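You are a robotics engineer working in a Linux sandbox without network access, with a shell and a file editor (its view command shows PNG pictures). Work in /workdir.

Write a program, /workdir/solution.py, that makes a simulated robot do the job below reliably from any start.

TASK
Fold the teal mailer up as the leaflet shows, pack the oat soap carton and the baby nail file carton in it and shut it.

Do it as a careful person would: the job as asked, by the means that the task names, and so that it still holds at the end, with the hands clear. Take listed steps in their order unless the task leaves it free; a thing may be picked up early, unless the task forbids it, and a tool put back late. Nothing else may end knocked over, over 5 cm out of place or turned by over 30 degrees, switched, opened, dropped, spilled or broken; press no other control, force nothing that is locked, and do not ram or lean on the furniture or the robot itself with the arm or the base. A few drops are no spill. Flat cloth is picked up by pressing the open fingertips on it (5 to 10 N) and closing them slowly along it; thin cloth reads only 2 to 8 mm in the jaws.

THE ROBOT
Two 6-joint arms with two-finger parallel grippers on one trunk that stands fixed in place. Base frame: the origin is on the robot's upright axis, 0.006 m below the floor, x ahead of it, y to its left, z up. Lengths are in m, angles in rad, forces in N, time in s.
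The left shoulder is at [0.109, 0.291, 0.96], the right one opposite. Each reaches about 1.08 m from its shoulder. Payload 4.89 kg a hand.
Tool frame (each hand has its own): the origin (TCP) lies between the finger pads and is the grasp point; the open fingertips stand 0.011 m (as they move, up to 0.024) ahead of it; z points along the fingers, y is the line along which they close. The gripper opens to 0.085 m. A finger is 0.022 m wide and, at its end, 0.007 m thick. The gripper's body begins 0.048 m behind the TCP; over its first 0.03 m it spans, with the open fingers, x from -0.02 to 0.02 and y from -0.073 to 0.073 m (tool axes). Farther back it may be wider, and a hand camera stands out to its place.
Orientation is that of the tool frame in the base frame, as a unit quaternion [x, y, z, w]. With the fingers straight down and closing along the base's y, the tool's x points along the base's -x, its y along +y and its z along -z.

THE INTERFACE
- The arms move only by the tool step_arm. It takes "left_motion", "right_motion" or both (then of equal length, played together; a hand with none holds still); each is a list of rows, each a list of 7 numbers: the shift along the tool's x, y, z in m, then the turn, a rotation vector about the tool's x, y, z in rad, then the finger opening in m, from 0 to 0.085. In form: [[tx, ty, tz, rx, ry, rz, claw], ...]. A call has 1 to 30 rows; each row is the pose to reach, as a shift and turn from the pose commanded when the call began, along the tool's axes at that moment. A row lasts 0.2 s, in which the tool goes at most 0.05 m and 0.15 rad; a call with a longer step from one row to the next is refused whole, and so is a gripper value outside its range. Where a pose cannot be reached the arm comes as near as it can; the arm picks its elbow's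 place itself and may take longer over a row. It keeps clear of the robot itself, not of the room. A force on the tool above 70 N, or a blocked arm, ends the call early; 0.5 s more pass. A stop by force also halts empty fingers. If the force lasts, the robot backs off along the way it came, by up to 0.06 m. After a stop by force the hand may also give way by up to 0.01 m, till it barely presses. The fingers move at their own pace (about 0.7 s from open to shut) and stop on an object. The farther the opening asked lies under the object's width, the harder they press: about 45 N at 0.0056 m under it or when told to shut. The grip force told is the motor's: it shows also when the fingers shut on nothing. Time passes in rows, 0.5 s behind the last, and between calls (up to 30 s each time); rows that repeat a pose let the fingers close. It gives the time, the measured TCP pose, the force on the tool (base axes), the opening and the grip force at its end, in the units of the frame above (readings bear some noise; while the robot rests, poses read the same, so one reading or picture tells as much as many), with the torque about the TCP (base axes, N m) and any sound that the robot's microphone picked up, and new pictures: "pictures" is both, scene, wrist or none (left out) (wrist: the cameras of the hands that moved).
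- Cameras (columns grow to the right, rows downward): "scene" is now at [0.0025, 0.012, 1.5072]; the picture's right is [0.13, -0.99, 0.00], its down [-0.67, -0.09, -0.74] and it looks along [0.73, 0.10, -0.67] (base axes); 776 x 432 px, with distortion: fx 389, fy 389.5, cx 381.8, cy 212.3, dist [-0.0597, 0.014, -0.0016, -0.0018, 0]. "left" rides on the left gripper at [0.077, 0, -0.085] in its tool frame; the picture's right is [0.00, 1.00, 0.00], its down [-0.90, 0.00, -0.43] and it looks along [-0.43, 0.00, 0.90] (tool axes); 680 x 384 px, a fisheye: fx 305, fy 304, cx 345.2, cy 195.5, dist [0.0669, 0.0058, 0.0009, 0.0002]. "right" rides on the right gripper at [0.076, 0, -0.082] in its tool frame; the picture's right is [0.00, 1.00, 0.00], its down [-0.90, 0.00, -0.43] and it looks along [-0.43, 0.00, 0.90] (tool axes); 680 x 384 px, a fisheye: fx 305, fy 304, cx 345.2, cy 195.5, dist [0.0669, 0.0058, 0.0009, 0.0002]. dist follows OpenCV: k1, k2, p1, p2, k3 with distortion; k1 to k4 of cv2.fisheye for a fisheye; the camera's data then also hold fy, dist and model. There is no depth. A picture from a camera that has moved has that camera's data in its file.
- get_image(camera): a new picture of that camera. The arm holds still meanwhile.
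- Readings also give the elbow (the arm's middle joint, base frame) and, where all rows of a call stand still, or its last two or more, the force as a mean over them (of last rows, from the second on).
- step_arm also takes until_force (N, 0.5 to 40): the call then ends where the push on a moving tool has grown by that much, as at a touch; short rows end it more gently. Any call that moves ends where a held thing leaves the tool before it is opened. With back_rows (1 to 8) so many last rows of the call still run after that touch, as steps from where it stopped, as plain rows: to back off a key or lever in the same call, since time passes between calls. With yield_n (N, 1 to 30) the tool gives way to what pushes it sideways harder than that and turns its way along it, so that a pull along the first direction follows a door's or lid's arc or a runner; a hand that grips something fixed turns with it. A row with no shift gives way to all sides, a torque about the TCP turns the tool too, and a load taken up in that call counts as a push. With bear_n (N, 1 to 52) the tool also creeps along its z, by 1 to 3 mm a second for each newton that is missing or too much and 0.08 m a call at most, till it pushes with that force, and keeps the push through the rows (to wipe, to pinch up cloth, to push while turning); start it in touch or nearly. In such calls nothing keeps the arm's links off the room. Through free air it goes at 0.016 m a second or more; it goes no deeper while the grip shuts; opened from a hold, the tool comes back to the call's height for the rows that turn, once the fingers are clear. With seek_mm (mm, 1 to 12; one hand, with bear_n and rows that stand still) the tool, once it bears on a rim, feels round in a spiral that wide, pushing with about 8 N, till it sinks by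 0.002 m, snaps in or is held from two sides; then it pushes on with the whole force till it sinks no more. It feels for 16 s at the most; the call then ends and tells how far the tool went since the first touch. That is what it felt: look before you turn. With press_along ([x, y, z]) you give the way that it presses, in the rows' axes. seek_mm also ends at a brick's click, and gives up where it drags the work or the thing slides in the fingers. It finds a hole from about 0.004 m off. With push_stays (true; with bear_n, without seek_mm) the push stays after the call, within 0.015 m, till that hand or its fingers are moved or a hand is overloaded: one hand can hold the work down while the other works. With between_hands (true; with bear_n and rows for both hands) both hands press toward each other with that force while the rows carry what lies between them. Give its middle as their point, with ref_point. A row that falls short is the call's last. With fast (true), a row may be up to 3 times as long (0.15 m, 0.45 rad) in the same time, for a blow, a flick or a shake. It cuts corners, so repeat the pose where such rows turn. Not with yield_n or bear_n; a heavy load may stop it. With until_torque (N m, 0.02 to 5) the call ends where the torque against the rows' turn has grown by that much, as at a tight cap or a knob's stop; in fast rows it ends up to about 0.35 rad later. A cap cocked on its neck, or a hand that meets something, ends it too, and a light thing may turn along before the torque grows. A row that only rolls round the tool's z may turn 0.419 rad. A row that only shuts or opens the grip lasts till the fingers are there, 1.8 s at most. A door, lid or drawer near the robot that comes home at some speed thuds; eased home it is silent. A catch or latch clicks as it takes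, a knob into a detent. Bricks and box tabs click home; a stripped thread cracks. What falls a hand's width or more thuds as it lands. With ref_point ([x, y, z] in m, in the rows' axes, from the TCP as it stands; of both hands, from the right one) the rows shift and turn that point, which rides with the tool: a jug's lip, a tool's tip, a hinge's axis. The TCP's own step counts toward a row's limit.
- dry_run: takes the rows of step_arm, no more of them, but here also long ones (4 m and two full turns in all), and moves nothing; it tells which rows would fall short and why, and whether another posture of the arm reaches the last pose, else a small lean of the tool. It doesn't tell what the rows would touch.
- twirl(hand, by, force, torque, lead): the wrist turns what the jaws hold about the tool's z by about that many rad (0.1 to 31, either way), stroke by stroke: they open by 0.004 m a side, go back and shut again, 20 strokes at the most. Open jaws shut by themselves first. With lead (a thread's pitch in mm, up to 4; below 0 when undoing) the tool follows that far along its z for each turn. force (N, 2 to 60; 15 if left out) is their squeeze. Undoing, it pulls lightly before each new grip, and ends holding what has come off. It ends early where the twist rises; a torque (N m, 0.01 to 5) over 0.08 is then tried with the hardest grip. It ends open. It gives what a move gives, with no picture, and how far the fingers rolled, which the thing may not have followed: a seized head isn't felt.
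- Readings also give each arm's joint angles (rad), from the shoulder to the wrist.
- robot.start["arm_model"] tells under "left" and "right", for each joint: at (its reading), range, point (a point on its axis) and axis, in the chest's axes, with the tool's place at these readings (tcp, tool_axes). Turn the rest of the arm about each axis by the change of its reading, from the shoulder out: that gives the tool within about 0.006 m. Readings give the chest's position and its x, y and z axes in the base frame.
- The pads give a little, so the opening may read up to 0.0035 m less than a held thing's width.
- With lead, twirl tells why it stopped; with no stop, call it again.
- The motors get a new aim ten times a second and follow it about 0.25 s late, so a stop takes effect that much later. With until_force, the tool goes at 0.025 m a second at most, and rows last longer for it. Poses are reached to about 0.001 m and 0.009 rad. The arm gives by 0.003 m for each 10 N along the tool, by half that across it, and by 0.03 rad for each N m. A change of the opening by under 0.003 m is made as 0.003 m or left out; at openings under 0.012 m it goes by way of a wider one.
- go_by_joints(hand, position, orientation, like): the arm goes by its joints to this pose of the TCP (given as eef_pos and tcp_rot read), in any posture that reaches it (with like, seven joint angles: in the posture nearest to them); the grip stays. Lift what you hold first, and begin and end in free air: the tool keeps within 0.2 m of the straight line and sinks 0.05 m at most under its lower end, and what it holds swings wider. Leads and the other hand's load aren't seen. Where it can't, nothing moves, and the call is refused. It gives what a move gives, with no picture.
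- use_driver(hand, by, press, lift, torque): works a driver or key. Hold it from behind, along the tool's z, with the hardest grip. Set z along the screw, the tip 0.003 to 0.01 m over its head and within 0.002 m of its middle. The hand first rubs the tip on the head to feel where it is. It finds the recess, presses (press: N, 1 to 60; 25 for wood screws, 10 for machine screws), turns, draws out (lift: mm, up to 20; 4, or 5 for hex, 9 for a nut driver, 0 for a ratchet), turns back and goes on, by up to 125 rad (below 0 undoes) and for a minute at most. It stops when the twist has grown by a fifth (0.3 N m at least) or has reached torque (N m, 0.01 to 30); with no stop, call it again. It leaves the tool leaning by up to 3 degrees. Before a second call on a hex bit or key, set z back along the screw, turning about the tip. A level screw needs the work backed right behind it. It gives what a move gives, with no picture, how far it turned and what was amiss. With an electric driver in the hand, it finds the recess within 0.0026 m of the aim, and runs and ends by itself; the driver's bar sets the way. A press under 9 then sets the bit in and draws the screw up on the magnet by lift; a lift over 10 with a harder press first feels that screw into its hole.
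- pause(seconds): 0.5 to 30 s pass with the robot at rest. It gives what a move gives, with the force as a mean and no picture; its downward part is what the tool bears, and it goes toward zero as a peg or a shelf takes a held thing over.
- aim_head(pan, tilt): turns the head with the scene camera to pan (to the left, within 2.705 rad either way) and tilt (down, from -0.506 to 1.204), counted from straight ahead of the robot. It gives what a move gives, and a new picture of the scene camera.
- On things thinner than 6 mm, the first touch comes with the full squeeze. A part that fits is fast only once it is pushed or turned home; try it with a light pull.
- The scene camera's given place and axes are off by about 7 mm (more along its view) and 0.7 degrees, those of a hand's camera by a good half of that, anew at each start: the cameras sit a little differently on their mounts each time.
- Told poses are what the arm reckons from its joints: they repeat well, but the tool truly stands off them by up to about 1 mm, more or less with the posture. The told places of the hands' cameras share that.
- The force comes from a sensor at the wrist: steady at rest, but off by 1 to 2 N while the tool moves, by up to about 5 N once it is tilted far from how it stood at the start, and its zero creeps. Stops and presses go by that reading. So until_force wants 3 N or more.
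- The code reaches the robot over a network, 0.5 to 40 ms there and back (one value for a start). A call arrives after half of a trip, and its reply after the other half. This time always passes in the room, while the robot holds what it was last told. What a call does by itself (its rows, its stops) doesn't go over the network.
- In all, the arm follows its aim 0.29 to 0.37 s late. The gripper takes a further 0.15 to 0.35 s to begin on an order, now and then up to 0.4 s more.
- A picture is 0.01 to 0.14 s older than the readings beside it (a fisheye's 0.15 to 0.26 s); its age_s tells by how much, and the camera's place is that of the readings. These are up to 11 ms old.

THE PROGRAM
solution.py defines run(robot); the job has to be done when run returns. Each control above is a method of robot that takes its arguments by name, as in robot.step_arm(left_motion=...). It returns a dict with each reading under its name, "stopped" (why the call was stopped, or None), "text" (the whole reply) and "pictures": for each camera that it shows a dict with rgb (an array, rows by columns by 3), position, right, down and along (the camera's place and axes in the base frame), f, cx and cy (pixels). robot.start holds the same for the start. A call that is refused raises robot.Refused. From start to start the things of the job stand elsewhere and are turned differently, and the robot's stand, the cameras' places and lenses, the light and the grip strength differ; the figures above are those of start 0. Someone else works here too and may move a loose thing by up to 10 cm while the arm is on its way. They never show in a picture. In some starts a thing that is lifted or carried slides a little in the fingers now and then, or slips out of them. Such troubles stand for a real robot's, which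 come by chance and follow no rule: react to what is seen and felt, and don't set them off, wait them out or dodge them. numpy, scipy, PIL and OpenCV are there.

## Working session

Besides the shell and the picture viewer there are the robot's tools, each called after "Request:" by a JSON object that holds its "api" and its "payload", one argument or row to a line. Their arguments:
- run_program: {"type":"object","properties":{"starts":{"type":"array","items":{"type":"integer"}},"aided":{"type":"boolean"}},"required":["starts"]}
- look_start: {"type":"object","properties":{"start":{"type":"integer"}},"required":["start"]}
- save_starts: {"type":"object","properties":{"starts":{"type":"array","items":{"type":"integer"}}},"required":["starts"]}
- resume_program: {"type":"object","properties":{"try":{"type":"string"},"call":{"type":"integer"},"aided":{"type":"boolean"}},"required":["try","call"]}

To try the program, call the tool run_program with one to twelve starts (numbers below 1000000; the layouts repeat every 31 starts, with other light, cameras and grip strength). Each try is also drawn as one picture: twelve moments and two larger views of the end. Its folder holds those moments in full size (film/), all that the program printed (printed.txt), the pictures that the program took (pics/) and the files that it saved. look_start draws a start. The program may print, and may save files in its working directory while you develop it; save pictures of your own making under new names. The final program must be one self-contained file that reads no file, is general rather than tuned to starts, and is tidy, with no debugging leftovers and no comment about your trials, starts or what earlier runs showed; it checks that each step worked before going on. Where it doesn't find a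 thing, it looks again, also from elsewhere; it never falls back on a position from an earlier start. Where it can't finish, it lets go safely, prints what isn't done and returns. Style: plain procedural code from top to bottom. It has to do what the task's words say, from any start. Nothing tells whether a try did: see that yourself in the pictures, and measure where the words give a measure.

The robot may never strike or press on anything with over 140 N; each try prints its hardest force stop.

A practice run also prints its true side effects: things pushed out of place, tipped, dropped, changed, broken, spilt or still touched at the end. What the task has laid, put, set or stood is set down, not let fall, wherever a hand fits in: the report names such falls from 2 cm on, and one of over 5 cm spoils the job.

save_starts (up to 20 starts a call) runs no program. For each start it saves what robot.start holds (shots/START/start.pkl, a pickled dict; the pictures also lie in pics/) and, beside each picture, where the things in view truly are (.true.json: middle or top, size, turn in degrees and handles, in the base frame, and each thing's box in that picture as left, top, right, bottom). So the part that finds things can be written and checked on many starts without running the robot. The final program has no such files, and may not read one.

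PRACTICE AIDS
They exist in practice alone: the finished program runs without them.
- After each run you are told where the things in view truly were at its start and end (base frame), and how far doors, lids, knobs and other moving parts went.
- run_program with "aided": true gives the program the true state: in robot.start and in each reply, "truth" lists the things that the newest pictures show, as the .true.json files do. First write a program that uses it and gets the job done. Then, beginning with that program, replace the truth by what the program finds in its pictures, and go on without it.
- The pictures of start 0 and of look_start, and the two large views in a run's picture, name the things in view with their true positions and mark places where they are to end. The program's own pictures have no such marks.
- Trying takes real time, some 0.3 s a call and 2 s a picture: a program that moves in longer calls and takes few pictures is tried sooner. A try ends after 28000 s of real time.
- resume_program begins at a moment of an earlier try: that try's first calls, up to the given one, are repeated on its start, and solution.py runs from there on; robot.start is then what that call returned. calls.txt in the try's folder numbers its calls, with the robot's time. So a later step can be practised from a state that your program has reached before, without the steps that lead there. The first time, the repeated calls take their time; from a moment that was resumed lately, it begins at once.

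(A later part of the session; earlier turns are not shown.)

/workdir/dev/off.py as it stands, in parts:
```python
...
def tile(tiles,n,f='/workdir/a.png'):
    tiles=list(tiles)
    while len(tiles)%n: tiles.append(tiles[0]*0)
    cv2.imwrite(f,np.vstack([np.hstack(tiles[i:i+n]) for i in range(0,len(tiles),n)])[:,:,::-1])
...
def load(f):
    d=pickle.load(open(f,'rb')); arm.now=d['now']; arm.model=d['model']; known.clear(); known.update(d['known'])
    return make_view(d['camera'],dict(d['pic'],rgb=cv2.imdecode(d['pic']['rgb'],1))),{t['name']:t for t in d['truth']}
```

```bash
cd /workdir && cat dev/wrap.py solution.py dev/off.py
```

```text
"""dev wrapper: logs every call against the truth, stores views, checkpoints between stages"""
import sys,pickle,re,time,os,traceback; sys.path.insert(0,'/workdir/dev')
import numpy as np, cv2, main as m
from main import arm, known
np.set_printoptions(precision=1,suppress=True,linewidth=200)
def log(*a):
    with open('log.txt','a') as f: print(re.sub(r'\[ +','[',re.sub(' +',' ',' '.join(map(str,a)))),file=f)
def key(n):
    n=n.replace('teal mailer ','').replace('wall top','top').replace(' wall','').replace('lid wing','wing').replace(' flap','')
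    return n
def ab(k): return ''.join(w[0] for w in k.split()) if ' ' in k else k
class Proxy:
    def __init__(s,robot): s.r=robot; s.start=robot.start; s.Refused=robot.Refused; s.n=0; s.T={}; s.seen={}; s.note(robot.start); s.lastM=None
    def note(s,r):
        s.new=[t for t in (r.get('truth') or []) if isinstance(t,dict)]
        s.T.update({t['name']:t for t in s.new})
    def changes(s):
        o=[]
        for t in s.new:
            if 'now' in t and abs(t['now']-s.seen.get(t['name'],0))>=2: s.seen[t['name']]=t['now']; o.append(f"{ab(key(t['name']))}={t['now']:.0f}")
            if t['name']=='teal mailer' and 'x' in known:
                e=np.r_[m.to_mailer(np.array(t['centre'])*1000)-[0,0,1.5],(t['yaw']-known['yaw']+180)%360-180,t['tilt']]
                if s.lastM is None or abs(e-s.lastM).max()>.7: s.lastM=e; o.append(f'M{e}')
            if 'carton' in t['name'] or 'tray' in t['name']:
                e=np.r_[np.array(t['centre'])*1000,t['yaw'],t.get('tilt',0)]; old=s.seen.setdefault(t['name'],e)
                if abs(e-old).max()>2.5 and 'x' in known: s.seen[t['name']]=e; o.append(f"{t['name'].split()[-2]}{np.r_[m.to_mailer(e[:3]),(e[3]-known['yaw']+90)%180-90,e[4]]}")
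        return ' '.join(o)
    def step_arm(s,**k):
        hands=[h for h in ('left','right') if h+'_motion' in k]
        r=s.r.step_arm(**k,**({'pictures':DEBUG[0]} if DEBUG[0] else {})); s.n+=1; s.note(r); arm.now=r
        f=sys._getframe(1)
        while f.f_code.co_name in ('move','move_hands','travel','touch_down'): f=f.f_back
        ex=[re.sub(r'; the commanded.*|approached as far as the arm can','',l)[:170] for l in r['text'].split('\n') if (l.split(':')[0] not in r or l.startswith('stopped') or 'hear' in l or 'out of reach' in l) and 'as much as was asked' not in l and not l.startswith('pic')]
        log(s.n,f"{f.f_code.co_name}:{f.f_lineno}",*[f"{h[0]}{m.where(h)} F{m.force(h)} g{r[h+'_finger_gap']*1000:.1f}" for h in hands if 'x' in known],'STOP' if r['stopped'] else '',*ex,s.changes())
        return r
    def get_image(s,camera):
        r=s.r.get_image(camera=camera); s.n+=1; s.note(r); p=r['pictures'][camera]
        pickle.dump(dict(camera=camera,pic=dict(p,rgb=cv2.imencode('.png',p['rgb'])[1]),now={k:v for k,v in arm.now.items() if k!='pictures'},truth=s.new,known=dict(known),model=arm.model),open(f'v{s.n:03d}.pkl','wb'))
        c=s.changes()
        if c: log(s.n,'see',c)
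        return r
    def __getattr__(s,name):
        def f(**k): s.n+=1; log(s.n,name,k if name!='dry_run' else ''); return getattr(s.r,name)(**k)
        return f
DEBUG=[None]; CHEAT=[False]
def play(robot,stages,resume=None):
    px=Proxy(robot); t0=time.time()
    if resume:
        px.n,k,arm.aim,arm.model,st=pickle.load(open(f'/workdir/runs/{resume[0]}/s{resume[1]:03d}.pkl','rb')); known.clear(); known.update(k); arm.robot=px; px.start=st; arm.now={**st,**robot.start}
    else: m.begin(px)
    if hasattr(m,'track') and not hasattr(m,'track0'):
        m.track0=m.track
        def track(*a,**k):
            px=arm.robot; px.T={n:t for n,t in px.T.items() if 'now' not in t}; q=m.track0(*a,**k); px.lastM=None; T={key(n):t['now'] for n,t in px.T.items() if 'now' in t}; px.new=[t for t in px.T.values() if t['name']=='teal mailer']
            log(px.n,'TRACK',q and round(q,2),px.changes(),*[f"{ab(h)} {known[h]:.0f}/{T.get(h,np.nan):.0f}" for h in m.HINGES if abs(known[h]-T.get(h,known[h]))>4])
            if CHEAT[0]:
                known.update({h:T[h] for h in m.HINGES if h in T and known[h]}); t=px.T['teal mailer']; known.update(x=t['centre'][0]*1000,y=t['centre'][1]*1000) if abs(px.lastM[:2]).max()>1.5 else 0
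            return q
        m.track=track
    for name,f in stages:
        pickle.dump((px.n,dict(known),arm.aim,arm.model,{k:v for k,v in {**px.start,**arm.now}.items() if k!='pictures'}),open(f's{px.n:03d}.pkl','wb'))
        log(f'== {name} @{px.n} t={arm.now["time_s"]:.0f} real={time.time()-t0:.0f}')
        try: f()
        except Exception as e:
            log('FAILED',name,repr(e) if isinstance(e,m.Trouble) else traceback.format_exc()[-900:]); m.take_views('scene','left','right'); return
    pickle.dump((px.n,dict(known),arm.aim,arm.model,{k:v for k,v in {**px.start,**arm.now}.items() if k!='pictures'}),open(f's{px.n:03d}.pkl','wb'))
    log(f'== END @{px.n} t={arm.now["time_s"]:.0f} real={time.time()-t0:.0f}')
import sys; sys.path.insert(0,'/workdir/dev')
from wrap import *
from main import *
CHEAT[0]=True
def run(robot):
    play(robot,[('sides',fold_sides)],('040_start30',105))
import sys,json,pickle,os,time; sys.path.insert(0,'/workdir/dev')
import numpy as np, cv2, main as m
from main import *
np.set_printoptions(precision=1,suppress=True,linewidth=200)
ALL=sorted(map(int,os.listdir('/workdir/shots')))
def shot(s):
    st=pickle.load(open(f'/workdir/shots/{s}/start.pkl','rb')); T={}
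    for c in ('scene','left','right'): T.update({t['name']:t for t in json.load(open(f'/workdir/shots/{s}/pics/000_{c}.true.json'))['things']})
    arm.now=st; arm.model=st['arm_model']; known.clear(); known.update(dict.fromkeys(HINGES,0.),wide=93.3,deep=56.5,high=63.)
    return st,T
def truth(T):
    t=T['teal mailer']; return dict(x=t['centre'][0]*1000,y=t['centre'][1]*1000,z=(t['centre'][2]+sum(t['foot_top_z']))*1000/3-1.5,yaw=t['yaw'])
def tile(tiles,n,f='/workdir/a.png'):
    tiles=list(tiles)
    while len(tiles)%n: tiles.append(tiles[0]*0)
    cv2.imwrite(f,np.vstack([np.hstack(tiles[i:i+n]) for i in range(0,len(tiles),n)])[:,:,::-1])
import glob
def load(f):
    d=pickle.load(open(f,'rb')); arm.now=d['now']; arm.model=d['model']; known.clear(); known.update(d['known'])
    return make_view(d['camera'],dict(d['pic'],rgb=cv2.imdecode(d['pic']['rgb'],1))),{t['name']:t for t in d['truth']}
```

```bash
cd /workdir && cat dev/steps.py dev/lib.py && cat t3.py && cat mont.py last.sh && ls runs | tail -30
```

```text
from lib import *
D=ori([0,0,-1],[0,-1,0])
sind=lambda a:np.sin(np.radians(a)); cosd=lambda a:np.cos(np.radians(a))
H={1:R,-1:L}
def mv(h,w,**k): return move(**{h:w},**k)
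def hold(h,p,Rm,g,n=35,z0=15):
    mv(h,[P([*p,110],Rm,g),P([*p,z0],Rm,g)])
    mv(h,P([*p,-10],Rm,g),step=4,until_force=4); press(h,n)
def park(h): s=1 if h==R else -1; return P([s*210,-90,190],rot('y',s*25)*D,40)
def touch(h,p,Rm,g,at):
    mv(h,P([*p,10],Rm,g,at)); mv(h,P([*p,-10],Rm,g,at),step=4,until_force=4)
    z=where(h,at)[2]; log('z',z); return z
def back(peak=136,phi=72):
    RH=rot('z',35)*rot('x',30)*D; g=82; at=(0,g/2,0); R0=rot('y',-4)*D; Y=186
    move([P([-60,120,120],R0,g),P([-145,Y,40],R0,g,at)],P([45,-30,130],RH,60))
    hold(R,[45,-30],RH,60,z0=20)
    z=touch(L,[-145,Y],R0,g,at)
    mv(L,P([-132.5,Y,z],R0,g,at),step=3,hold=1)
    def on(a,r): return P([-81.7-r*cosd(a)-1.5*sind(a),Y,z+1.5+r*sind(a)-1.5*cosd(a)],R0,g,at)
    mv(L,[on(a,50.8-a/15) for a in range(3,46,3)]+[on(a,47.8-(a-45)/3) for a in range(52,102,7)],hold=3,tag='100',pictures='wrist')
    def pinch(th,ph,g,t=22):
        Rl=rot('x',ph)
        return P(np.array([0,56.5,1.5])+rot('x',th).apply([0,63,0])+Rl.apply([-81.7,Y-119.5,t]),Rl*D,g)
    mv(L,[pinch(0,0,60,28)]*3+[pinch(0,0,0)],hold=2,tag='pinch',pictures='wrist')
    f=lambda t:phi*sind(t*90/peak)
    for a,b in ((6,46),(52,95),(101,peak+1)):
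        mv(L,[pinch(t,f(t),0) for t in range(a,b,7)],hold=20*(b>100),tag=str(b),pictures='scene')
    report('',[R])
    mv(L,[pinch(t,55+(t-80)*(phi-55)/(peak-80),0) for t in range(peak-7,79,-7)],tag='80')
    mv(L,[pinch(80,55,50,26)]*2,tag='open')
    mv(L,[pinch(80,55,50,80),park(L)],tag='rel',pictures='both')
    release(R)
def lift_edge(h,c,u,length,Rm,g,at):
    c=np.array([*c,0.]); u=np.array([*u,0.]); Z=np.array([0,0,1.])
    for attempt in range(4):
        z=touch(h,(c+u*(length+8))[:2],Rm,g,at); f0=force(h); r=length-3.5
        on=lambda a,r:P(c+u*(r*cosd(a)+1.5*sind(a))+Z*(z+1.5+r*sind(a)-1.5*cosd(a)),Rm,g,at)
        for i in range(4):
            mv(h,on(0,r),step=3,hold=1); f=(force(h)-f0)@u
            if 8<f<15: break
            r-=np.clip((11.5-f)/2.8,-3,3.5)
        for part in ((.7,1.4,2.2,3,4.5,6.5,9),(12,15,18,21),(24,27,30,33)):
            mv(h,[on(a,r-a/15) for a in part],tag=str(part[-1])); f=(force(h)-f0)@u
            if f<2: break
            if f<8:
                r-=(11-f)/2.8; mv(h,on(part[-1],r-part[-1]/15))
        else: break
        mv(h,shift(h,u*25))
    return z
def front(peak=136):
    RR=rot('y',20)*D; at=(-11,-7,0); X=38
    mv(R,P([X+30,-127,60],RR,0,at),pictures='wrist')
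    hold(L,[0,27],rot('x',-4)*D,82,42)
    z=lift_edge(R,[X,-56.5],[0,-1],62.5,RR,0,at)
    def on(a,r,k=40): return P([X,-56.5-r*cosd(a)-1.5*sind(a),z+1.5+r*sind(a)-1.5*cosd(a)],rot('y',k)*D,0,at)
    mv(R,[on(a,max(48,55.5-(a-45)/3),min(40,20+(a-38)/2)) for a in range(38,peak+1,7)],hold=20,tag='136',pictures='scene')
    mv(R,[on(a,50) for a in range(125,55,-15)]+[P([X+20,-110,50],rot('y',40)*D,0,at)],tag='rel')
def ear(s,e,wall,peak=145):
    """s: side, e: -1 front, +1 back"""
    h=H[s]; Rm=rot('y',s*45)*D; W=rot('x',e*wall)
    def on(a,r=40,off=0):
        n=W.apply([s*sind(a),0,-cosd(a)])
        p=np.array([s*90,e*56.5,1.5])+W.apply([s*r*cosd(a),32,r*sind(a)]*np.array([1,e,1]))+(1.5+off)*n
        m=Rm.inv().apply(n)
        return P(p,Rm,0,(-11*np.clip(m[0]*3,-1,1),-7*np.clip(m[1]*3,-1,1),0))
    a=on(0,40,10); out=(a[0]+S.M.apply([s*.04,0,.01]),)+a[1:]
    mv(h,[(out[0]+[0,0,.05],)+a[1:],out,a],tag='ear0',pictures='wrist')
    mv(h,[on(a) for a in np.linspace(0,peak,16)],hold=20,tag='ear',pictures='wrist')
    mv(h,[on(a) for a in np.linspace(peak,70,6)]+[P([s*160,0,70],Rm,0)],tag='rel',pictures='wrist')
def inner_hold(s,X=50,lean=15):
    hold(H[s],[s*X,0],rot('y',s*lean)*ori([0,0,-1],[s,0,0]),30)
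def catch(s,X,Y,length,t):
    h=H[s]; g=44; at=(0,-s*g/2,0); R0=rot('y',s*8)*D
    mv(h,P([s*(X+length+8),Y,50],R0,g,at),pictures='wrist')
    z=lift_edge(h,[s*X,Y],[s,0],length,R0,g,at)
    def on(a,r): return P([s*(X+r*cosd(a)+1.5*sind(a)),Y,z+1.5+r*sind(a)-1.5*cosd(a)],R0,g,at)
    mv(h,[on(a,length-6-(a-33)/4) for a in range(39,94,6)],tag='93')
def side(s):
    h=H[s]; g=44; t=40
    catch(s,160,0,64.5,t)
    def pinch(al,g,up=0): return P([s*(93.3+69*cosd(al)),0,1.5+69*sind(al)+t+up],D,g)
    mv(h,[pinch(0,44),pinch(0,0)],hold=2,tag='pinch')
    mv(h,[pinch(a,0) for a in range(9,91,9)],hold=12,tag='up',pictures='wrist')
    mv(h,[pinch(a,0) for a in (80,70,60)]+[pinch(60,44)]*2,tag='open')
    mv(h,[pinch(60,44,40),P([s*215,0,135],rot('y',s*25)*D,60),P([s*205,0,62],rot('y',s*54)*D,60)],tag='out',pictures='wrist')
def roll(s):
    h=H[s]
    def B(al,psi,r): return np.array([93.3+69.5*cosd(al)+r*cosd(psi)+1.5*sind(psi),1.5+69.5*sind(al)+r*sind(psi)-1.5*cosd(psi)])
    def upper(b,lean,g): return P([s*b[0],0,b[1]],rot('y',s*lean)*D,g,(0,s*g/2,0))
    def fork(psi,r,zA):
        b=B(90,psi,r); d=b-[96,zA]; return upper(b,np.degrees(np.arctan2(d[1],-d[0])),np.hypot(*d))
    mv(h,[upper(B(a,a+28,48),54,60) for a in range(32,89,8)],step=15,tag='rise',pictures='wrist')
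    for w in ((135,46,56),(150,44,50),(165,42,43),(180,40,42),(190,39,41),(200,39,40),(210,38,38),(220,38,36),(230,38,34),(240,38,33),(250,38,33)):
        mv(h,fork(*w),step=4,hold=1,tag=str(w[0]),pictures='wrist' if w[0] in (150,180,200,220,240) else None)
        if force(h)[2]>12: break
    else:
        mv(h,P([s*89.8,0,32],D,9),hold=4,tag='pinch',pictures='wrist'); return True
def seat(s,g=8.5):
    h=H[s]; T=rot('x',38)*D
    mv(h,[P([s*89,0,32],D,15)]*3+[P([s*89,36,28],T,15)]+[P([s*89.8,36,28],T,g)]*4,step=10)
    mv(h,P([s*89.8,36,12],T,g),step=3); z=12
    for i in range(12):
        z-=4; mv(h,P([s*89.8,36,z],T,g)); log(S.r[h+'_finger_force'])
        if force(h)[2]>55 or 'click' in S.r['text']: break
    mv(h,P([s*89.8,36,z-3],T,g),hold=3)
    mv(h,[P([s*89.8,36,20],T,g)]*2+[P([s*89.8,36,20],T,30)]*3+[P([s*89.8,0,90],T,30)],pictures='wrist')
def square(s,X=95.5,n=11):
    h=H[s]; Rm=ori([0,0,-1],[s,0,0]); g=84
    mv(h,[P([s*X,0,100],Rm,g),P([s*X,0,76],Rm,g)],hold=2,pictures='wrist'); f0=force(h)
    mv(h,P([s*X,0,55],Rm,g),step=3,until_force=4); z=where(h)[2]-n/3.3; Y=0
    top=lambda g:np.sqrt(66**2-(52-g/2)**2)
    for g2 in range(84,17,-6):
        z+=top(g2)-top(g); g=g2
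        mv(h,[shift(h,[0,0,0],g),P([s*X,Y,z],Rm,g)],hold=2,tag='sq'); f=force(h)-f0
        z+=np.clip((f[2]-n)/5,-1.5,1.5); Y+=np.clip(f[1]/8,-1,1)
    look(h)
DX=ori([0,0,-1],[1,0,0])
def lid(beta):
    """origin and turn of the lid's frame: y from the hinge along the lid, z to its inner side"""
    return np.array([0,57.5,64.5]),rot('x',180-beta)
def pack(name,X,push=None):
    t=S.T[name]; c=S.M.inv().apply(np.array(t['centre'])-S.o)*1000; w,l,hgt=np.array(t['size'])*1000
    yaw=(t['yaw']-S.M.as_euler('xyz',degrees=True)[2]+90)%180-90; Rm=rot('z',yaw)*D; log(c,w,l,hgt,yaw)
    z=c[2]-hgt/2+4
    mv(R,[P([*c[:2],140],Rm,w+22)],pictures='wrist')
    mv(R,[P([*c[:2],z],Rm,w+22)],step=25)
    mv(R,[P([*c[:2],z],Rm,w-2)],hold=3); log(S.r['right_finger_force'])
    g=w-2
    mv(R,[P([*c[:2],110],Rm,g),P([140,0,110],D,g),P([X,3.5,100],D,g),P([X,3.5,16],D,g)],carry=True,pictures='wrist')
    mv(R,P([X,3.5,0],D,g),step=3,until_force=3,carry=True)
    z=where(R)[2]
    mv(R,[shift(R,[0,0,0],w+5)]*3+[P([X,3.5,40],D,w+5)],step=15)
    if push:
        mv(R,[P([X+w/2+14,3.5,40],D,0)]*2+[P([X+w/2+14,3.5,z+3],D,0),P([push+w/2+7,3.5,z+3],D,0),P([push+w/2+12,3.5,z+3],D,0)],step=10)
    mv(R,shift(R,[0,0,100]),pictures='wrist'); log(S.M.inv().apply(np.array(S.T[name]['centre'])-S.o)*1000,S.T[name]['yaw'])
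def wing_grip(s,beta,a,g,back=0,off=38):
    o,Rl=lid(beta); Rw=Rl*rot('y',-s*a); out=np.array([s*sind(off),cosd(off),0])
    return P(o+Rl.apply([s*81.7,0,0])+Rw.apply([s*30,62,0]+back*out),Rw*ori(-out,[s,0,0]),g)
def corner(beta,t,X=0,a=32,b=36,off=0,more=0,lean=20):
    o,Rl=lid(beta); Rt=Rl*rot('x',t); c=o+Rl.apply([X,109.9,0])
    A=c+Rl.apply([0,-a,-1.5]); B=c+Rt.apply([0,b,-1.5]); u=unit(B-A); B=B+more*u
    z=np.cross([1,0,0],u)
    return P((A+B)/2-off*z,ori(z*cosd(lean)-[sind(lean),0,0],[1,0,0]),np.linalg.norm(A-B),(11,0,0))
def tuck(a0,peak=125,beta=88):
    mv(L,wing_grip(-1,120,a0,50,70,75))
    mv(L,[wing_grip(-1,120,a0,50,0,75),wing_grip(-1,120,a0,0,0,75)],hold=2,step=20)
    mv(L,[wing_grip(-1,b,t,0,0,75) for b,t in zip(np.linspace(120,beta,8),np.linspace(a0,94,8))])
    o,Rl=lid(beta); Rm=rot('y',15)*D
    def on(t,off=0): return P(o+Rl.apply([-50,109.9,0])+(Rl*rot('x',t)).apply([0,42,-1.5-off]),Rm,0,(11*np.clip(cosd(t+90-beta)*3,-1,1),-7,0))
    mv(R,[P([120,60,270],Rm,0),P([-45,90,260],Rm,0),on(0,12)],pictures='scene')
    for a,b in ((0,30),(40,70),(80,peak)): mv(R,[on(t) for t in np.linspace(a,b,5)],hold=15*(b==peak)); report('',[L])
    look()
    mv(R,[on(t) for t in np.linspace(peak,60,6)]+[on(60,30),P([120,60,260],Rm,50)])
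def wings(beta=88):
    mv(L,[wing_grip(-1,b,94,0,0,75) for b in np.linspace(beta,105,4)]); beta=105
    mv(R,wing_grip(1,beta,0,50,70))
    mv(R,[wing_grip(1,beta,0,50),wing_grip(1,beta,0,0)],hold=2,step=20)
    mv(L,[wing_grip(-1,beta,94,14,0,75)]*2+[wing_grip(-1,beta,94,14),wing_grip(-1,beta,94,0)],hold=2)
    mv(R,[wing_grip(1,beta,t,0) for t in np.linspace(0,94,14)])
    move(*[[wing_grip(s,b,94,0) for b in np.linspace(beta,54,14)] for s in (-1,1)],pictures='scene')
def close(t0=70):
    mv(R,[wing_grip(1,54,94,20)]*2+[wing_grip(1,54,94,20,70),P([170,-60,200],rot('y',25)*D,50),corner(54,t0,X=60,off=50),corner(54,t0,X=20,off=25)])
    mv(R,corner(54,t0,20),step=8,pictures='wrist')
    B=rot('z',-20)*rot('y',-50)*D
    mv(L,[wing_grip(-1,54,94,20)]*2+[wing_grip(-1,54,94,20,70),P([-170,-40,150],rot('y',-25)*D,0),P([-130,110,100],B,0),P([15,85,35],B,0,(11,-7,0))])
    mv(L,P([15,59.5,35],B,0,(11,-7,0)),step=8,pictures='scene')
    for w in ((52,80),(49,92),(44,105),(37,118),(29,118),(22,116)):
        mv(R,corner(*w,20),step=5,hold=1); report('',[L])
    mv(R,[corner(22,116,20,more=30)]*3,pictures='wrist')
    o=lambda b:lid(b)[0]+lid(b)[1].apply([20,77.9,-1.5])
    for b,k in ((16,10),(10,-3),(4,-6),(0,-6),(-3,-6),(-6,-6),(-9,-6)):
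        mv(R,P(o(b),rot('x',k)*rot('y',20)*DX,60,(11,-30,0)),step=4,hold=1)
    mv(R,[shift(R,[0,0,0])]*20)
    mv(R,[shift(R,[0,0,60]),park(R)],pictures='both')
    mv(L,[shift(L,[0,20,0]),P([-130,110,130],B,0),park(L)],pictures='both')
import re, numpy as np
from scipy.spatial.transform import Rotation as Ro, Slerp
np.set_printoptions(precision=1,suppress=True,linewidth=200)
L,R='left','right'
class S: pass
def unit(v): v=np.asarray(v,float); return v/np.linalg.norm(v)
def init(robot):
    S.robot=robot; S.r=robot.start; S.cmd={}; S.gap={}; S.n=0; S.T={}
    for h in (L,R): S.cmd[h]=meas(h); S.gap[h]=float(np.clip(S.r[h+'_finger_gap'],0,.085)); S.gap[h]*=S.gap[h]>.001
    note(S.r)
def note(r):
    S.r=r; S.new=[]
    for t in (r.get('truth') or []):
        if isinstance(t,dict): S.T[t['name']]=t; S.new.append(t['name'])
def meas(h): return np.array(S.r[h+'_eef_pos']),Ro.from_quat(S.r[h+'_tcp_rot'])
def setM(c,yaw): S.o=np.array(c,float); S.M=Ro.from_euler('z',yaw,degrees=True)
def tip_ahead(g):
    a=np.arcsin((g/2-.0051)/.0572); return .024-.0572*(1-np.cos(a))*.935
def ori(z,x):
    z=unit(z); x=np.asarray(x,float); x=unit(x-z*(x@z)); return Ro.from_matrix(np.c_[x,np.cross(z,x),z])
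def rot(ax,a): return Ro.from_euler(ax,a,degrees=True)
def P(p,Rm,g=0,at=(0,0,0)):
    """pose: tool point `at` (mm, from the middle between the finger ends) at p (mm, M frame)"""
    Rw=S.M*Rm; return (S.o+S.M.apply(np.array(p)/1000)-Rw.apply(np.array(at)/1000+[0,0,tip_ahead(g/1000)]),Rw,g/1000)
def where(h,at=(0,0,0),cmd=False):
    p,Rw=S.cmd[h] if cmd else meas(h)
    return S.M.inv().apply(p+Rw.apply(np.array(at)/1000+[0,0,tip_ahead(max(0,S.r[h+'_finger_gap']))])-S.o)*1000
def force(h): return S.M.inv().apply(S.r.get(h+'_mean force',S.r[h+'_force']))
SEEN={}
def angles():
    ch=[n for n in sorted(set(S.new)) if abs(S.T[n].get('now',0)-SEEN.get(n,0))>=1]
    for n in ch: SEEN[n]=S.T[n]['now']
    return ' '.join(f"{''.join(w[0] for w in n.split()[2:])}={S.T[n]['now']:.0f}" for n in ch)
def log(*a):
    with open('log.txt','a') as f: print(*a,file=f)
def report(tag='',hands=(L,R)):
    r=S.r; ex=[l[:130] for l in r['text'].split('\n') if (l.split(':')[0] not in r or 'sound' in l or l.startswith('stopped') or 'hear' in l) and 'as much as was asked' not in l and not l.startswith('pic')]
    m=''
    if 'teal mailer' in S.new:
        t=S.T['teal mailer']; m=f"M{S.M.inv().apply(t['centre']-S.o)*1000} {t['yaw']} {t['tilt']}"
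    if m==getattr(S,'lastm',0): m=''
    else: S.lastm=m
    log(S.n,tag,*[f"{h[0]}{where(h)} F{force(h)} g{r[h+'_finger_gap']*1000:.1f}".replace('  ',' ').replace('[ ','[') for h in hands],'STOP' if r['stopped'] else '',*ex,angles(),m)
def move(left=None,right=None,step=40,turn=.13,hold=0,tag='',carry=False,**kw):
    W={h:(w if isinstance(w,list) else [w]) for h,w in ((L,left),(R,right)) if w is not None}
    n=max(map(len,W.values())); path={h:[] for h in W}; last={h:S.cmd[h]+(S.gap[h],) for h in W}
    for i in range(n):
        nx={h:W[h][min(i,len(W[h])-1)] for h in W}
        k=max(int(np.ceil(max(np.linalg.norm(nx[h][0]-last[h][0])*1000/step,(last[h][1].inv()*nx[h][1]).magnitude()/turn,1e-6))) for h in W)
        for h in W:
            a,b=last[h],nx[h]; rv=(a[1].inv()*b[1]).as_rotvec()
            ta=a[0]+a[1].apply([0,0,.024]); tb=b[0]+b[1].apply([0,0,.024])
            for j in range(1,k+1):
                Rj=a[1]*Ro.from_rotvec(rv*j/k); path[h].append((ta+(tb-ta)*j/k-Rj.apply([0,0,.024]),Rj,b[2]))
        last=nx
    for h in W: path[h]+=[path[h][-1]]*hold
    N=len(path[h]); pics=kw.pop('pictures',None)
    i=0
    while i<N:
        a={}
        for h in W:
            p0,R0=S.cmd[h]; a[h+'_motion']=[[*map(float,R0.inv().apply(p-p0)),*map(float,(R0.inv()*Rr).as_rotvec()),float(g)] for p,Rr,g in path[h][i:i+30]]
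        if pics and (i+30>=N or 'until_force' in kw): a['pictures']=pics
        note(S.robot.step_arm(**a,**kw)); S.n+=1
        for h in W:
            if not S.r['stopped'] and np.linalg.norm(meas(h)[0]-path[h][i:i+30][-1][0])>.004+.0006*np.linalg.norm(S.r[h+'_force']): log('OFF',repr([l for l in S.r['text'].split('\n') if len(l)>75]))
        odd=S.r['stopped'] or 'bear_n' in kw or 'out of reach' in S.r['text']
        for h in W:
            e=path[h][i:i+30][-1]; S.gap[h]=e[2]; S.cmd[h]=meas(h) if odd else e[:2]
        if S.r['stopped'] and 'left the tool' in S.r['text'] and not carry:
            k=int(re.search(r'in row (\d+)',S.r['text']).group(1)) if 'in row' in S.r['text'] else 1
            log('  (left tool)',k); i+=max(0,k-2)
            for h in W: path[h].insert(i,((S.cmd[h][0]+path[h][i][0])/2,Ro.concatenate([S.cmd[h][1],path[h][i][1]]).mean(),path[h][i][2]))
            N+=1; continue
        if S.r['stopped']: break
        i+=30
    report(tag,W); return S.r
def shift(h,d,g=None):
    p,Rw=S.cmd[h]; return (p+S.M.apply(np.array(d)/1000),Rw,S.gap[h] if g is None else g/1000)
def look(c='scene',tag=''):
    r=S.robot.get_image(camera=c); S.n+=1; old=S.r; note(r); S.r={**old,**r}; log(S.n,tag,angles()); return r['pictures'][c]

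def press(h,n,rows=8,d=(0,0,-1)):
    a=S.cmd[h][1].inv().apply(S.M.apply(unit(d)))
    note(S.robot.step_arm(**{h+'_motion':[[0,0,0,0,0,0,S.gap[h]]]*rows},bear_n=n,push_stays=True,press_along=[*map(float,a)])); S.n+=1
    S.cmd[h]=meas(h); report('press',[h])
def along(h,d): return [*map(float,S.cmd[h][1].inv().apply(S.M.apply(unit(d))))]
def trueM():
    t=S.T['teal mailer']; setM([*t['centre'][:2],S.o[2]],t['yaw'])
def release(h,d=(0,0,35)):
    t=shift(h,d)
    for i in range(3):
        move(**{h:t},step=20,hold=1,tag='release'); S.cmd[h]=meas(h)
        if not S.r['stopped']: break
from dev.off import *
S=pickle.load(open('dev/survey.pkl','rb'))
for s in range(31):
    st,T=shot(s); k,e,tray,_=S[s]; tr=truth(T); d=np.array([tr['x']-k['x'],tr['y']-k['y']])
    known.update(tr); known['edge']=(e[0]+d,e[1]); t=T.get('gift tray')
    known['tray']=np.float32(tray+d) if t is None else cv2.boxPoints((tuple(np.array(t['centre'][:2])*1000),(215,145),t['yaw']))
    w,dd,h=93.3,56.5,63
    outline = [[*p, 0] for panel in pattern(known).values() for p in panel[3]]+[[w + 2 * h + 30, y, 0] for y in (-25, 0, 25)]
    work = [(LEFT, [-w, 2 * dd + h + 10, 30], turn('y', -8) * DOWN), (LEFT, [-45, 18, 100], DOWN), (RIGHT, [w, 0, 100], DOWN)]
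    known.update(best_place(outline,work,[dd+38]))
    o=f"{s} M({known['x']:.0f},{known['y']:.0f},{known['yaw']:.0f}) fold {min(spare_reach(a,pose(b,c)) for a,b,c in work):.0f} box "+'/'.join('%.0f'%spare_reach(hd,pose([0,0,80],DOWN)) for hd in SIDE)
    for n in T:
        if 'carton' in n:
            c=to_mailer(np.array(T[n]['centre'])*1000); yaw=(T[n]['yaw']-known['yaw']+90)%180-90
            o+=f" | {n.split()[-2]} {c[0]:.0f},{c[1]:.0f},{yaw:.0f}"
            for A,B in ((0,0),(10,10),(30,10)):
                v=[max(spare_reach(hd,pose([*c[:2],30],turn('z',yaw)*turn('x',a)*turn('y',b)*DOWN)) for a in (-A,A) for b in (-B,B)) for hd in SIDE]
                o+=' '+'/'.join('%.0f'%x for x in v)
                if v[1]>15: break
    print(o)
import sys,cv2,numpy as np
# mont.py out cols scale files... ; wrist pictures are turned upright with suffix :r ; crop with :x0,y0,x1,y1
out,cols,sc=sys.argv[1],int(sys.argv[2]),float(sys.argv[3]); ims=[]
for f in sys.argv[4:]:
    f,*o=f.split(':'); im=cv2.imread(f)
    for k in o:
        if k=='r': im=im[::-1,::-1]
        elif k[0]=='x': im=cv2.resize(im,None,fx=float(k[1:]),fy=float(k[1:]),interpolation=cv2.INTER_CUBIC)
        else: a=list(map(int,k.split(','))); im=im[a[1]:a[3],a[0]:a[2]]
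    im=cv2.resize(im,None,fx=sc,fy=sc,interpolation=cv2.INTER_CUBIC if sc>1 else cv2.INTER_AREA)
    cv2.putText(im,f.split('/')[-1][:-4],(4,16),0,.55,(0,255,255),2); ims.append(im)
H=max(i.shape[0] for i in ims);W=max(i.shape[1] for i in ims)
ims=[cv2.copyMakeBorder(i,0,H-i.shape[0],0,W-i.shape[1],0) for i in ims]
while len(ims)%cols: ims.append(np.zeros_like(ims[0]))
cv2.imwrite(out,np.vstack([np.hstack(ims[i:i+cols]) for i in range(0,len(ims),cols)]))
cd /workdir; D=$(ls -d runs/*|tail -1); cat $D/log.txt; grep -A12 Traceback $D/printed.txt; date
F=""; for f in $(ls $D/pics/*.png | grep -v /000_); do case $f in *scene*) F="$F $f:${CROP:-200,110,540,302}:x2";; *) F="$F $f";; esac; done; python3 mont.py a.png 4 0.55 $F
019_start17
020_start17
021_start17
022_start17
023_start17
024_start17
025_start17
026_start17
027_start17
028_start17
029_start17
030_start17
031_start17
032_start17
033_start17
035_start30
036_start0
036_start1
036_start18
036_start30
037_start1
037_start30
038_start1
039_start30
040_start1
040_start30
041_start30
042_start30
043_start30
044_start30
```

```bash
cd /workdir && cat > t4.py <<'E'
from dev.off import *
F=['036_start0/v024','036_start0/v026','036_start18/v025','036_start18/v027','036_start1/v033','036_start1/v035','037_start30/v035','037_start30/v037']
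tl=[]
for f in F:
    v,T=load(f'runs/{f}.pkl'); tl.append(v['rgb'])
    print(f,v['camera'],[(n,{k:t[k] for k in t if k not in('name',)}) for n,t in T.items() if 'carton' in n][:1])
tile(tl,2)
E
python3 t4.py; python3 t3.py
```

```text
036_start0/v024 right [('oat soap carton', {'centre': [0.978, 0.012, 0.76], 'size': [0.047, 0.071, 0.021], 'yaw': -155.0, 'tilt': 0, 'foot_top_z': [0.75, 0.771]})]
036_start0/v026 right [('oat soap carton', {'centre': [0.978, 0.012, 0.76], 'size': [0.047, 0.071, 0.021], 'yaw': -155.0, 'tilt': 0, 'foot_top_z': [0.75, 0.771]})]
036_start18/v025 right [('oat soap carton', {'centre': [0.804, -0.039, 0.748], 'size': [0.052, 0.078, 0.02], 'yaw': 33.0, 'tilt': 0, 'foot_top_z': [0.738, 0.758]})]
036_start18/v027 right [('oat soap carton', {'centre': [0.804, -0.039, 0.748], 'size': [0.052, 0.078, 0.02], 'yaw': 33.0, 'tilt': 0, 'foot_top_z': [0.738, 0.758]})]
036_start1/v033 right [('oat soap carton', {'centre': [0.726, -0.555, 0.747], 'size': [0.053, 0.08, 0.022], 'yaw': 90.0, 'tilt': 0, 'foot_top_z': [0.736, 0.758]})]
036_start1/v035 right [('oat soap carton', {'centre': [0.726, -0.555, 0.747], 'size': [0.053, 0.08, 0.022], 'yaw': 90.0, 'tilt': 0, 'foot_top_z': [0.736, 0.758]})]
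037_start30/v035 right [('oat soap carton', {'centre': [0.897, 0.058, 0.746], 'size': [0.047, 0.071, 0.021], 'yaw': 140.0, 'tilt': 0, 'foot_top_z': [0.735, 0.756]})]
037_start30/v037 right [('oat soap carton', {'centre': [0.897, 0.058, 0.746], 'size': [0.047, 0.071, 0.021], 'yaw': 140.0, 'tilt': 0, 'foot_top_z': [0.735, 0.756]})]
0 M(722,228,-87) fold 43 box 225/-11 | soap 229,244,-68 -83/-93 -19/-47 38/-52 | file 266,151,-68 -20/7 44/54
1 M(724,-12,-97) fold -1 box 125/138 | soap 539,68,7 -259/245 | file 450,57,7 -187/257
2 M(673,176,-94) fold 106 box 254/60 | soap 485,24,56 -28/306 | file 536,99,56 -118/242
3 M(715,154,-80) fold 87 box 210/47 | soap 286,88,40 -32/72 | file 363,153,40 -133/17
4 M(634,253,-85) fold 92 box 319/33 | soap 273,167,-44 49/54 | file 339,103,-44 61/138
5 M(577,295,-80) fold 90 box 379/32 | soap 292,103,38 144/115 | file 365,161,38 52/86
6 M(708,91,-92) fold 58 box 188/90 | soap 416,-32,52 -32/318 | file 471,43,52 -124/252
7 M(632,111,-88) fold 149 box 265/135 | soap 342,159,-18 -60/159 | file 432,129,-18 -103/204
8 M(622,257,-80) fold 90 box 330/36 | soap 394,179,-44 -36/58 | file 320,250,-44 -44/-29 6/33
9 M(648,180,-90) fold 136 box 280/75 | soap 413,41,72 18/271 | file 445,135,72 -72/188
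10 M(733,229,-88) fold 36 box 215/-20 | soap 297,128,-2 -23/35 | file 401,124,-2 -79/73
11 M(678,19,-96) fold 57 box 180/159 | soap 476,-9,89 -114/366 | file 478,85,89 -177/272
12 M(699,9,-96) fold 31 box 156/146 | soap 440,51,-14 -145/284 | file 345,74,-14 -95/246
13 M(680,273,-84) fold 41 box 275/-15 | soap 286,265,60 -78/-92 -32/-27 -38/30 | file 241,186,60 13/-35 59/29
14 M(666,125,-83) fold 136 box 242/102 | soap 384,53,-71 -51/198 | file 352,147,-71 -90/100
15 M(593,226,-84) fold 134 box 346/77 | soap 422,181,14 -42/123 | file 324,155,14 43/121
16 M(592,266,-76) fold 97 box 359/47 | soap 386,198,41 -27/29 | file 314,136,41 68/74
17 M(649,77,-88) fold 126 box 233/144 | soap 351,175,-62 -115/131 | file 307,257,-62 -148/43
18 M(653,238,-86) fold 90 box 296/31 | soap 287,132,-61 49/87 | file 241,216,-61 3/-9 65/40
19 M(643,180,-78) fold 123 box 283/78 | soap 352,71,-40 1/151 | file 428,9,-40 -22/222
20 M(638,35,-100) fold 90 box 222/182 | soap 335,87,4 -28/307 | file 427,93,4 -95/326
21 M(702,159,-86) fold 96 box 221/51 | soap 366,-4,52 10/226 | file 422,66,52 -80/167
22 M(733,124,-94) fold 38 box 181/51 | soap 403,15,40 -42/246 | file 471,73,40 -130/204
23 M(700,122,-87) fold 90 box 210/77 | soap 384,173,-16 -149/73 | file 473,149,-16 -193/106
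24 M(624,62,-94) fold 126 box 248/174 | soap 334,66,58 1/305 | file 384,146,58 -91/239
25 M(616,152,-84) fold 172 box 299/119 | soap 350,173,-90 -47/126 | file 351,75,-90 21/222
26 M(719,145,-82) fold 91 box 204/49 | soap 319,86,13 -55/93 | file 418,109,13 -142/82
27 M(766,118,-76) fold 55 box 146/27 | soap 256,195,4 -161/-96 -97/-50 -48/27 | file 165,187,4 -96/-101 -31/-51 21/26
28 M(710,162,-85) fold 92 box 216/44 | soap 336,152,83 -91/52 | file 348,244,83 -171/-36 -109/21
29 M(637,200,-90) fold 129 box 297/69 | soap 364,151,46 -13/148 | file 427,217,46 -104/102
30 M(666,358,-84) fold -8 box 307/-69 | soap 324,195,44 11/-41 68/17 | file 258,132,44 99/-13 157/42
```

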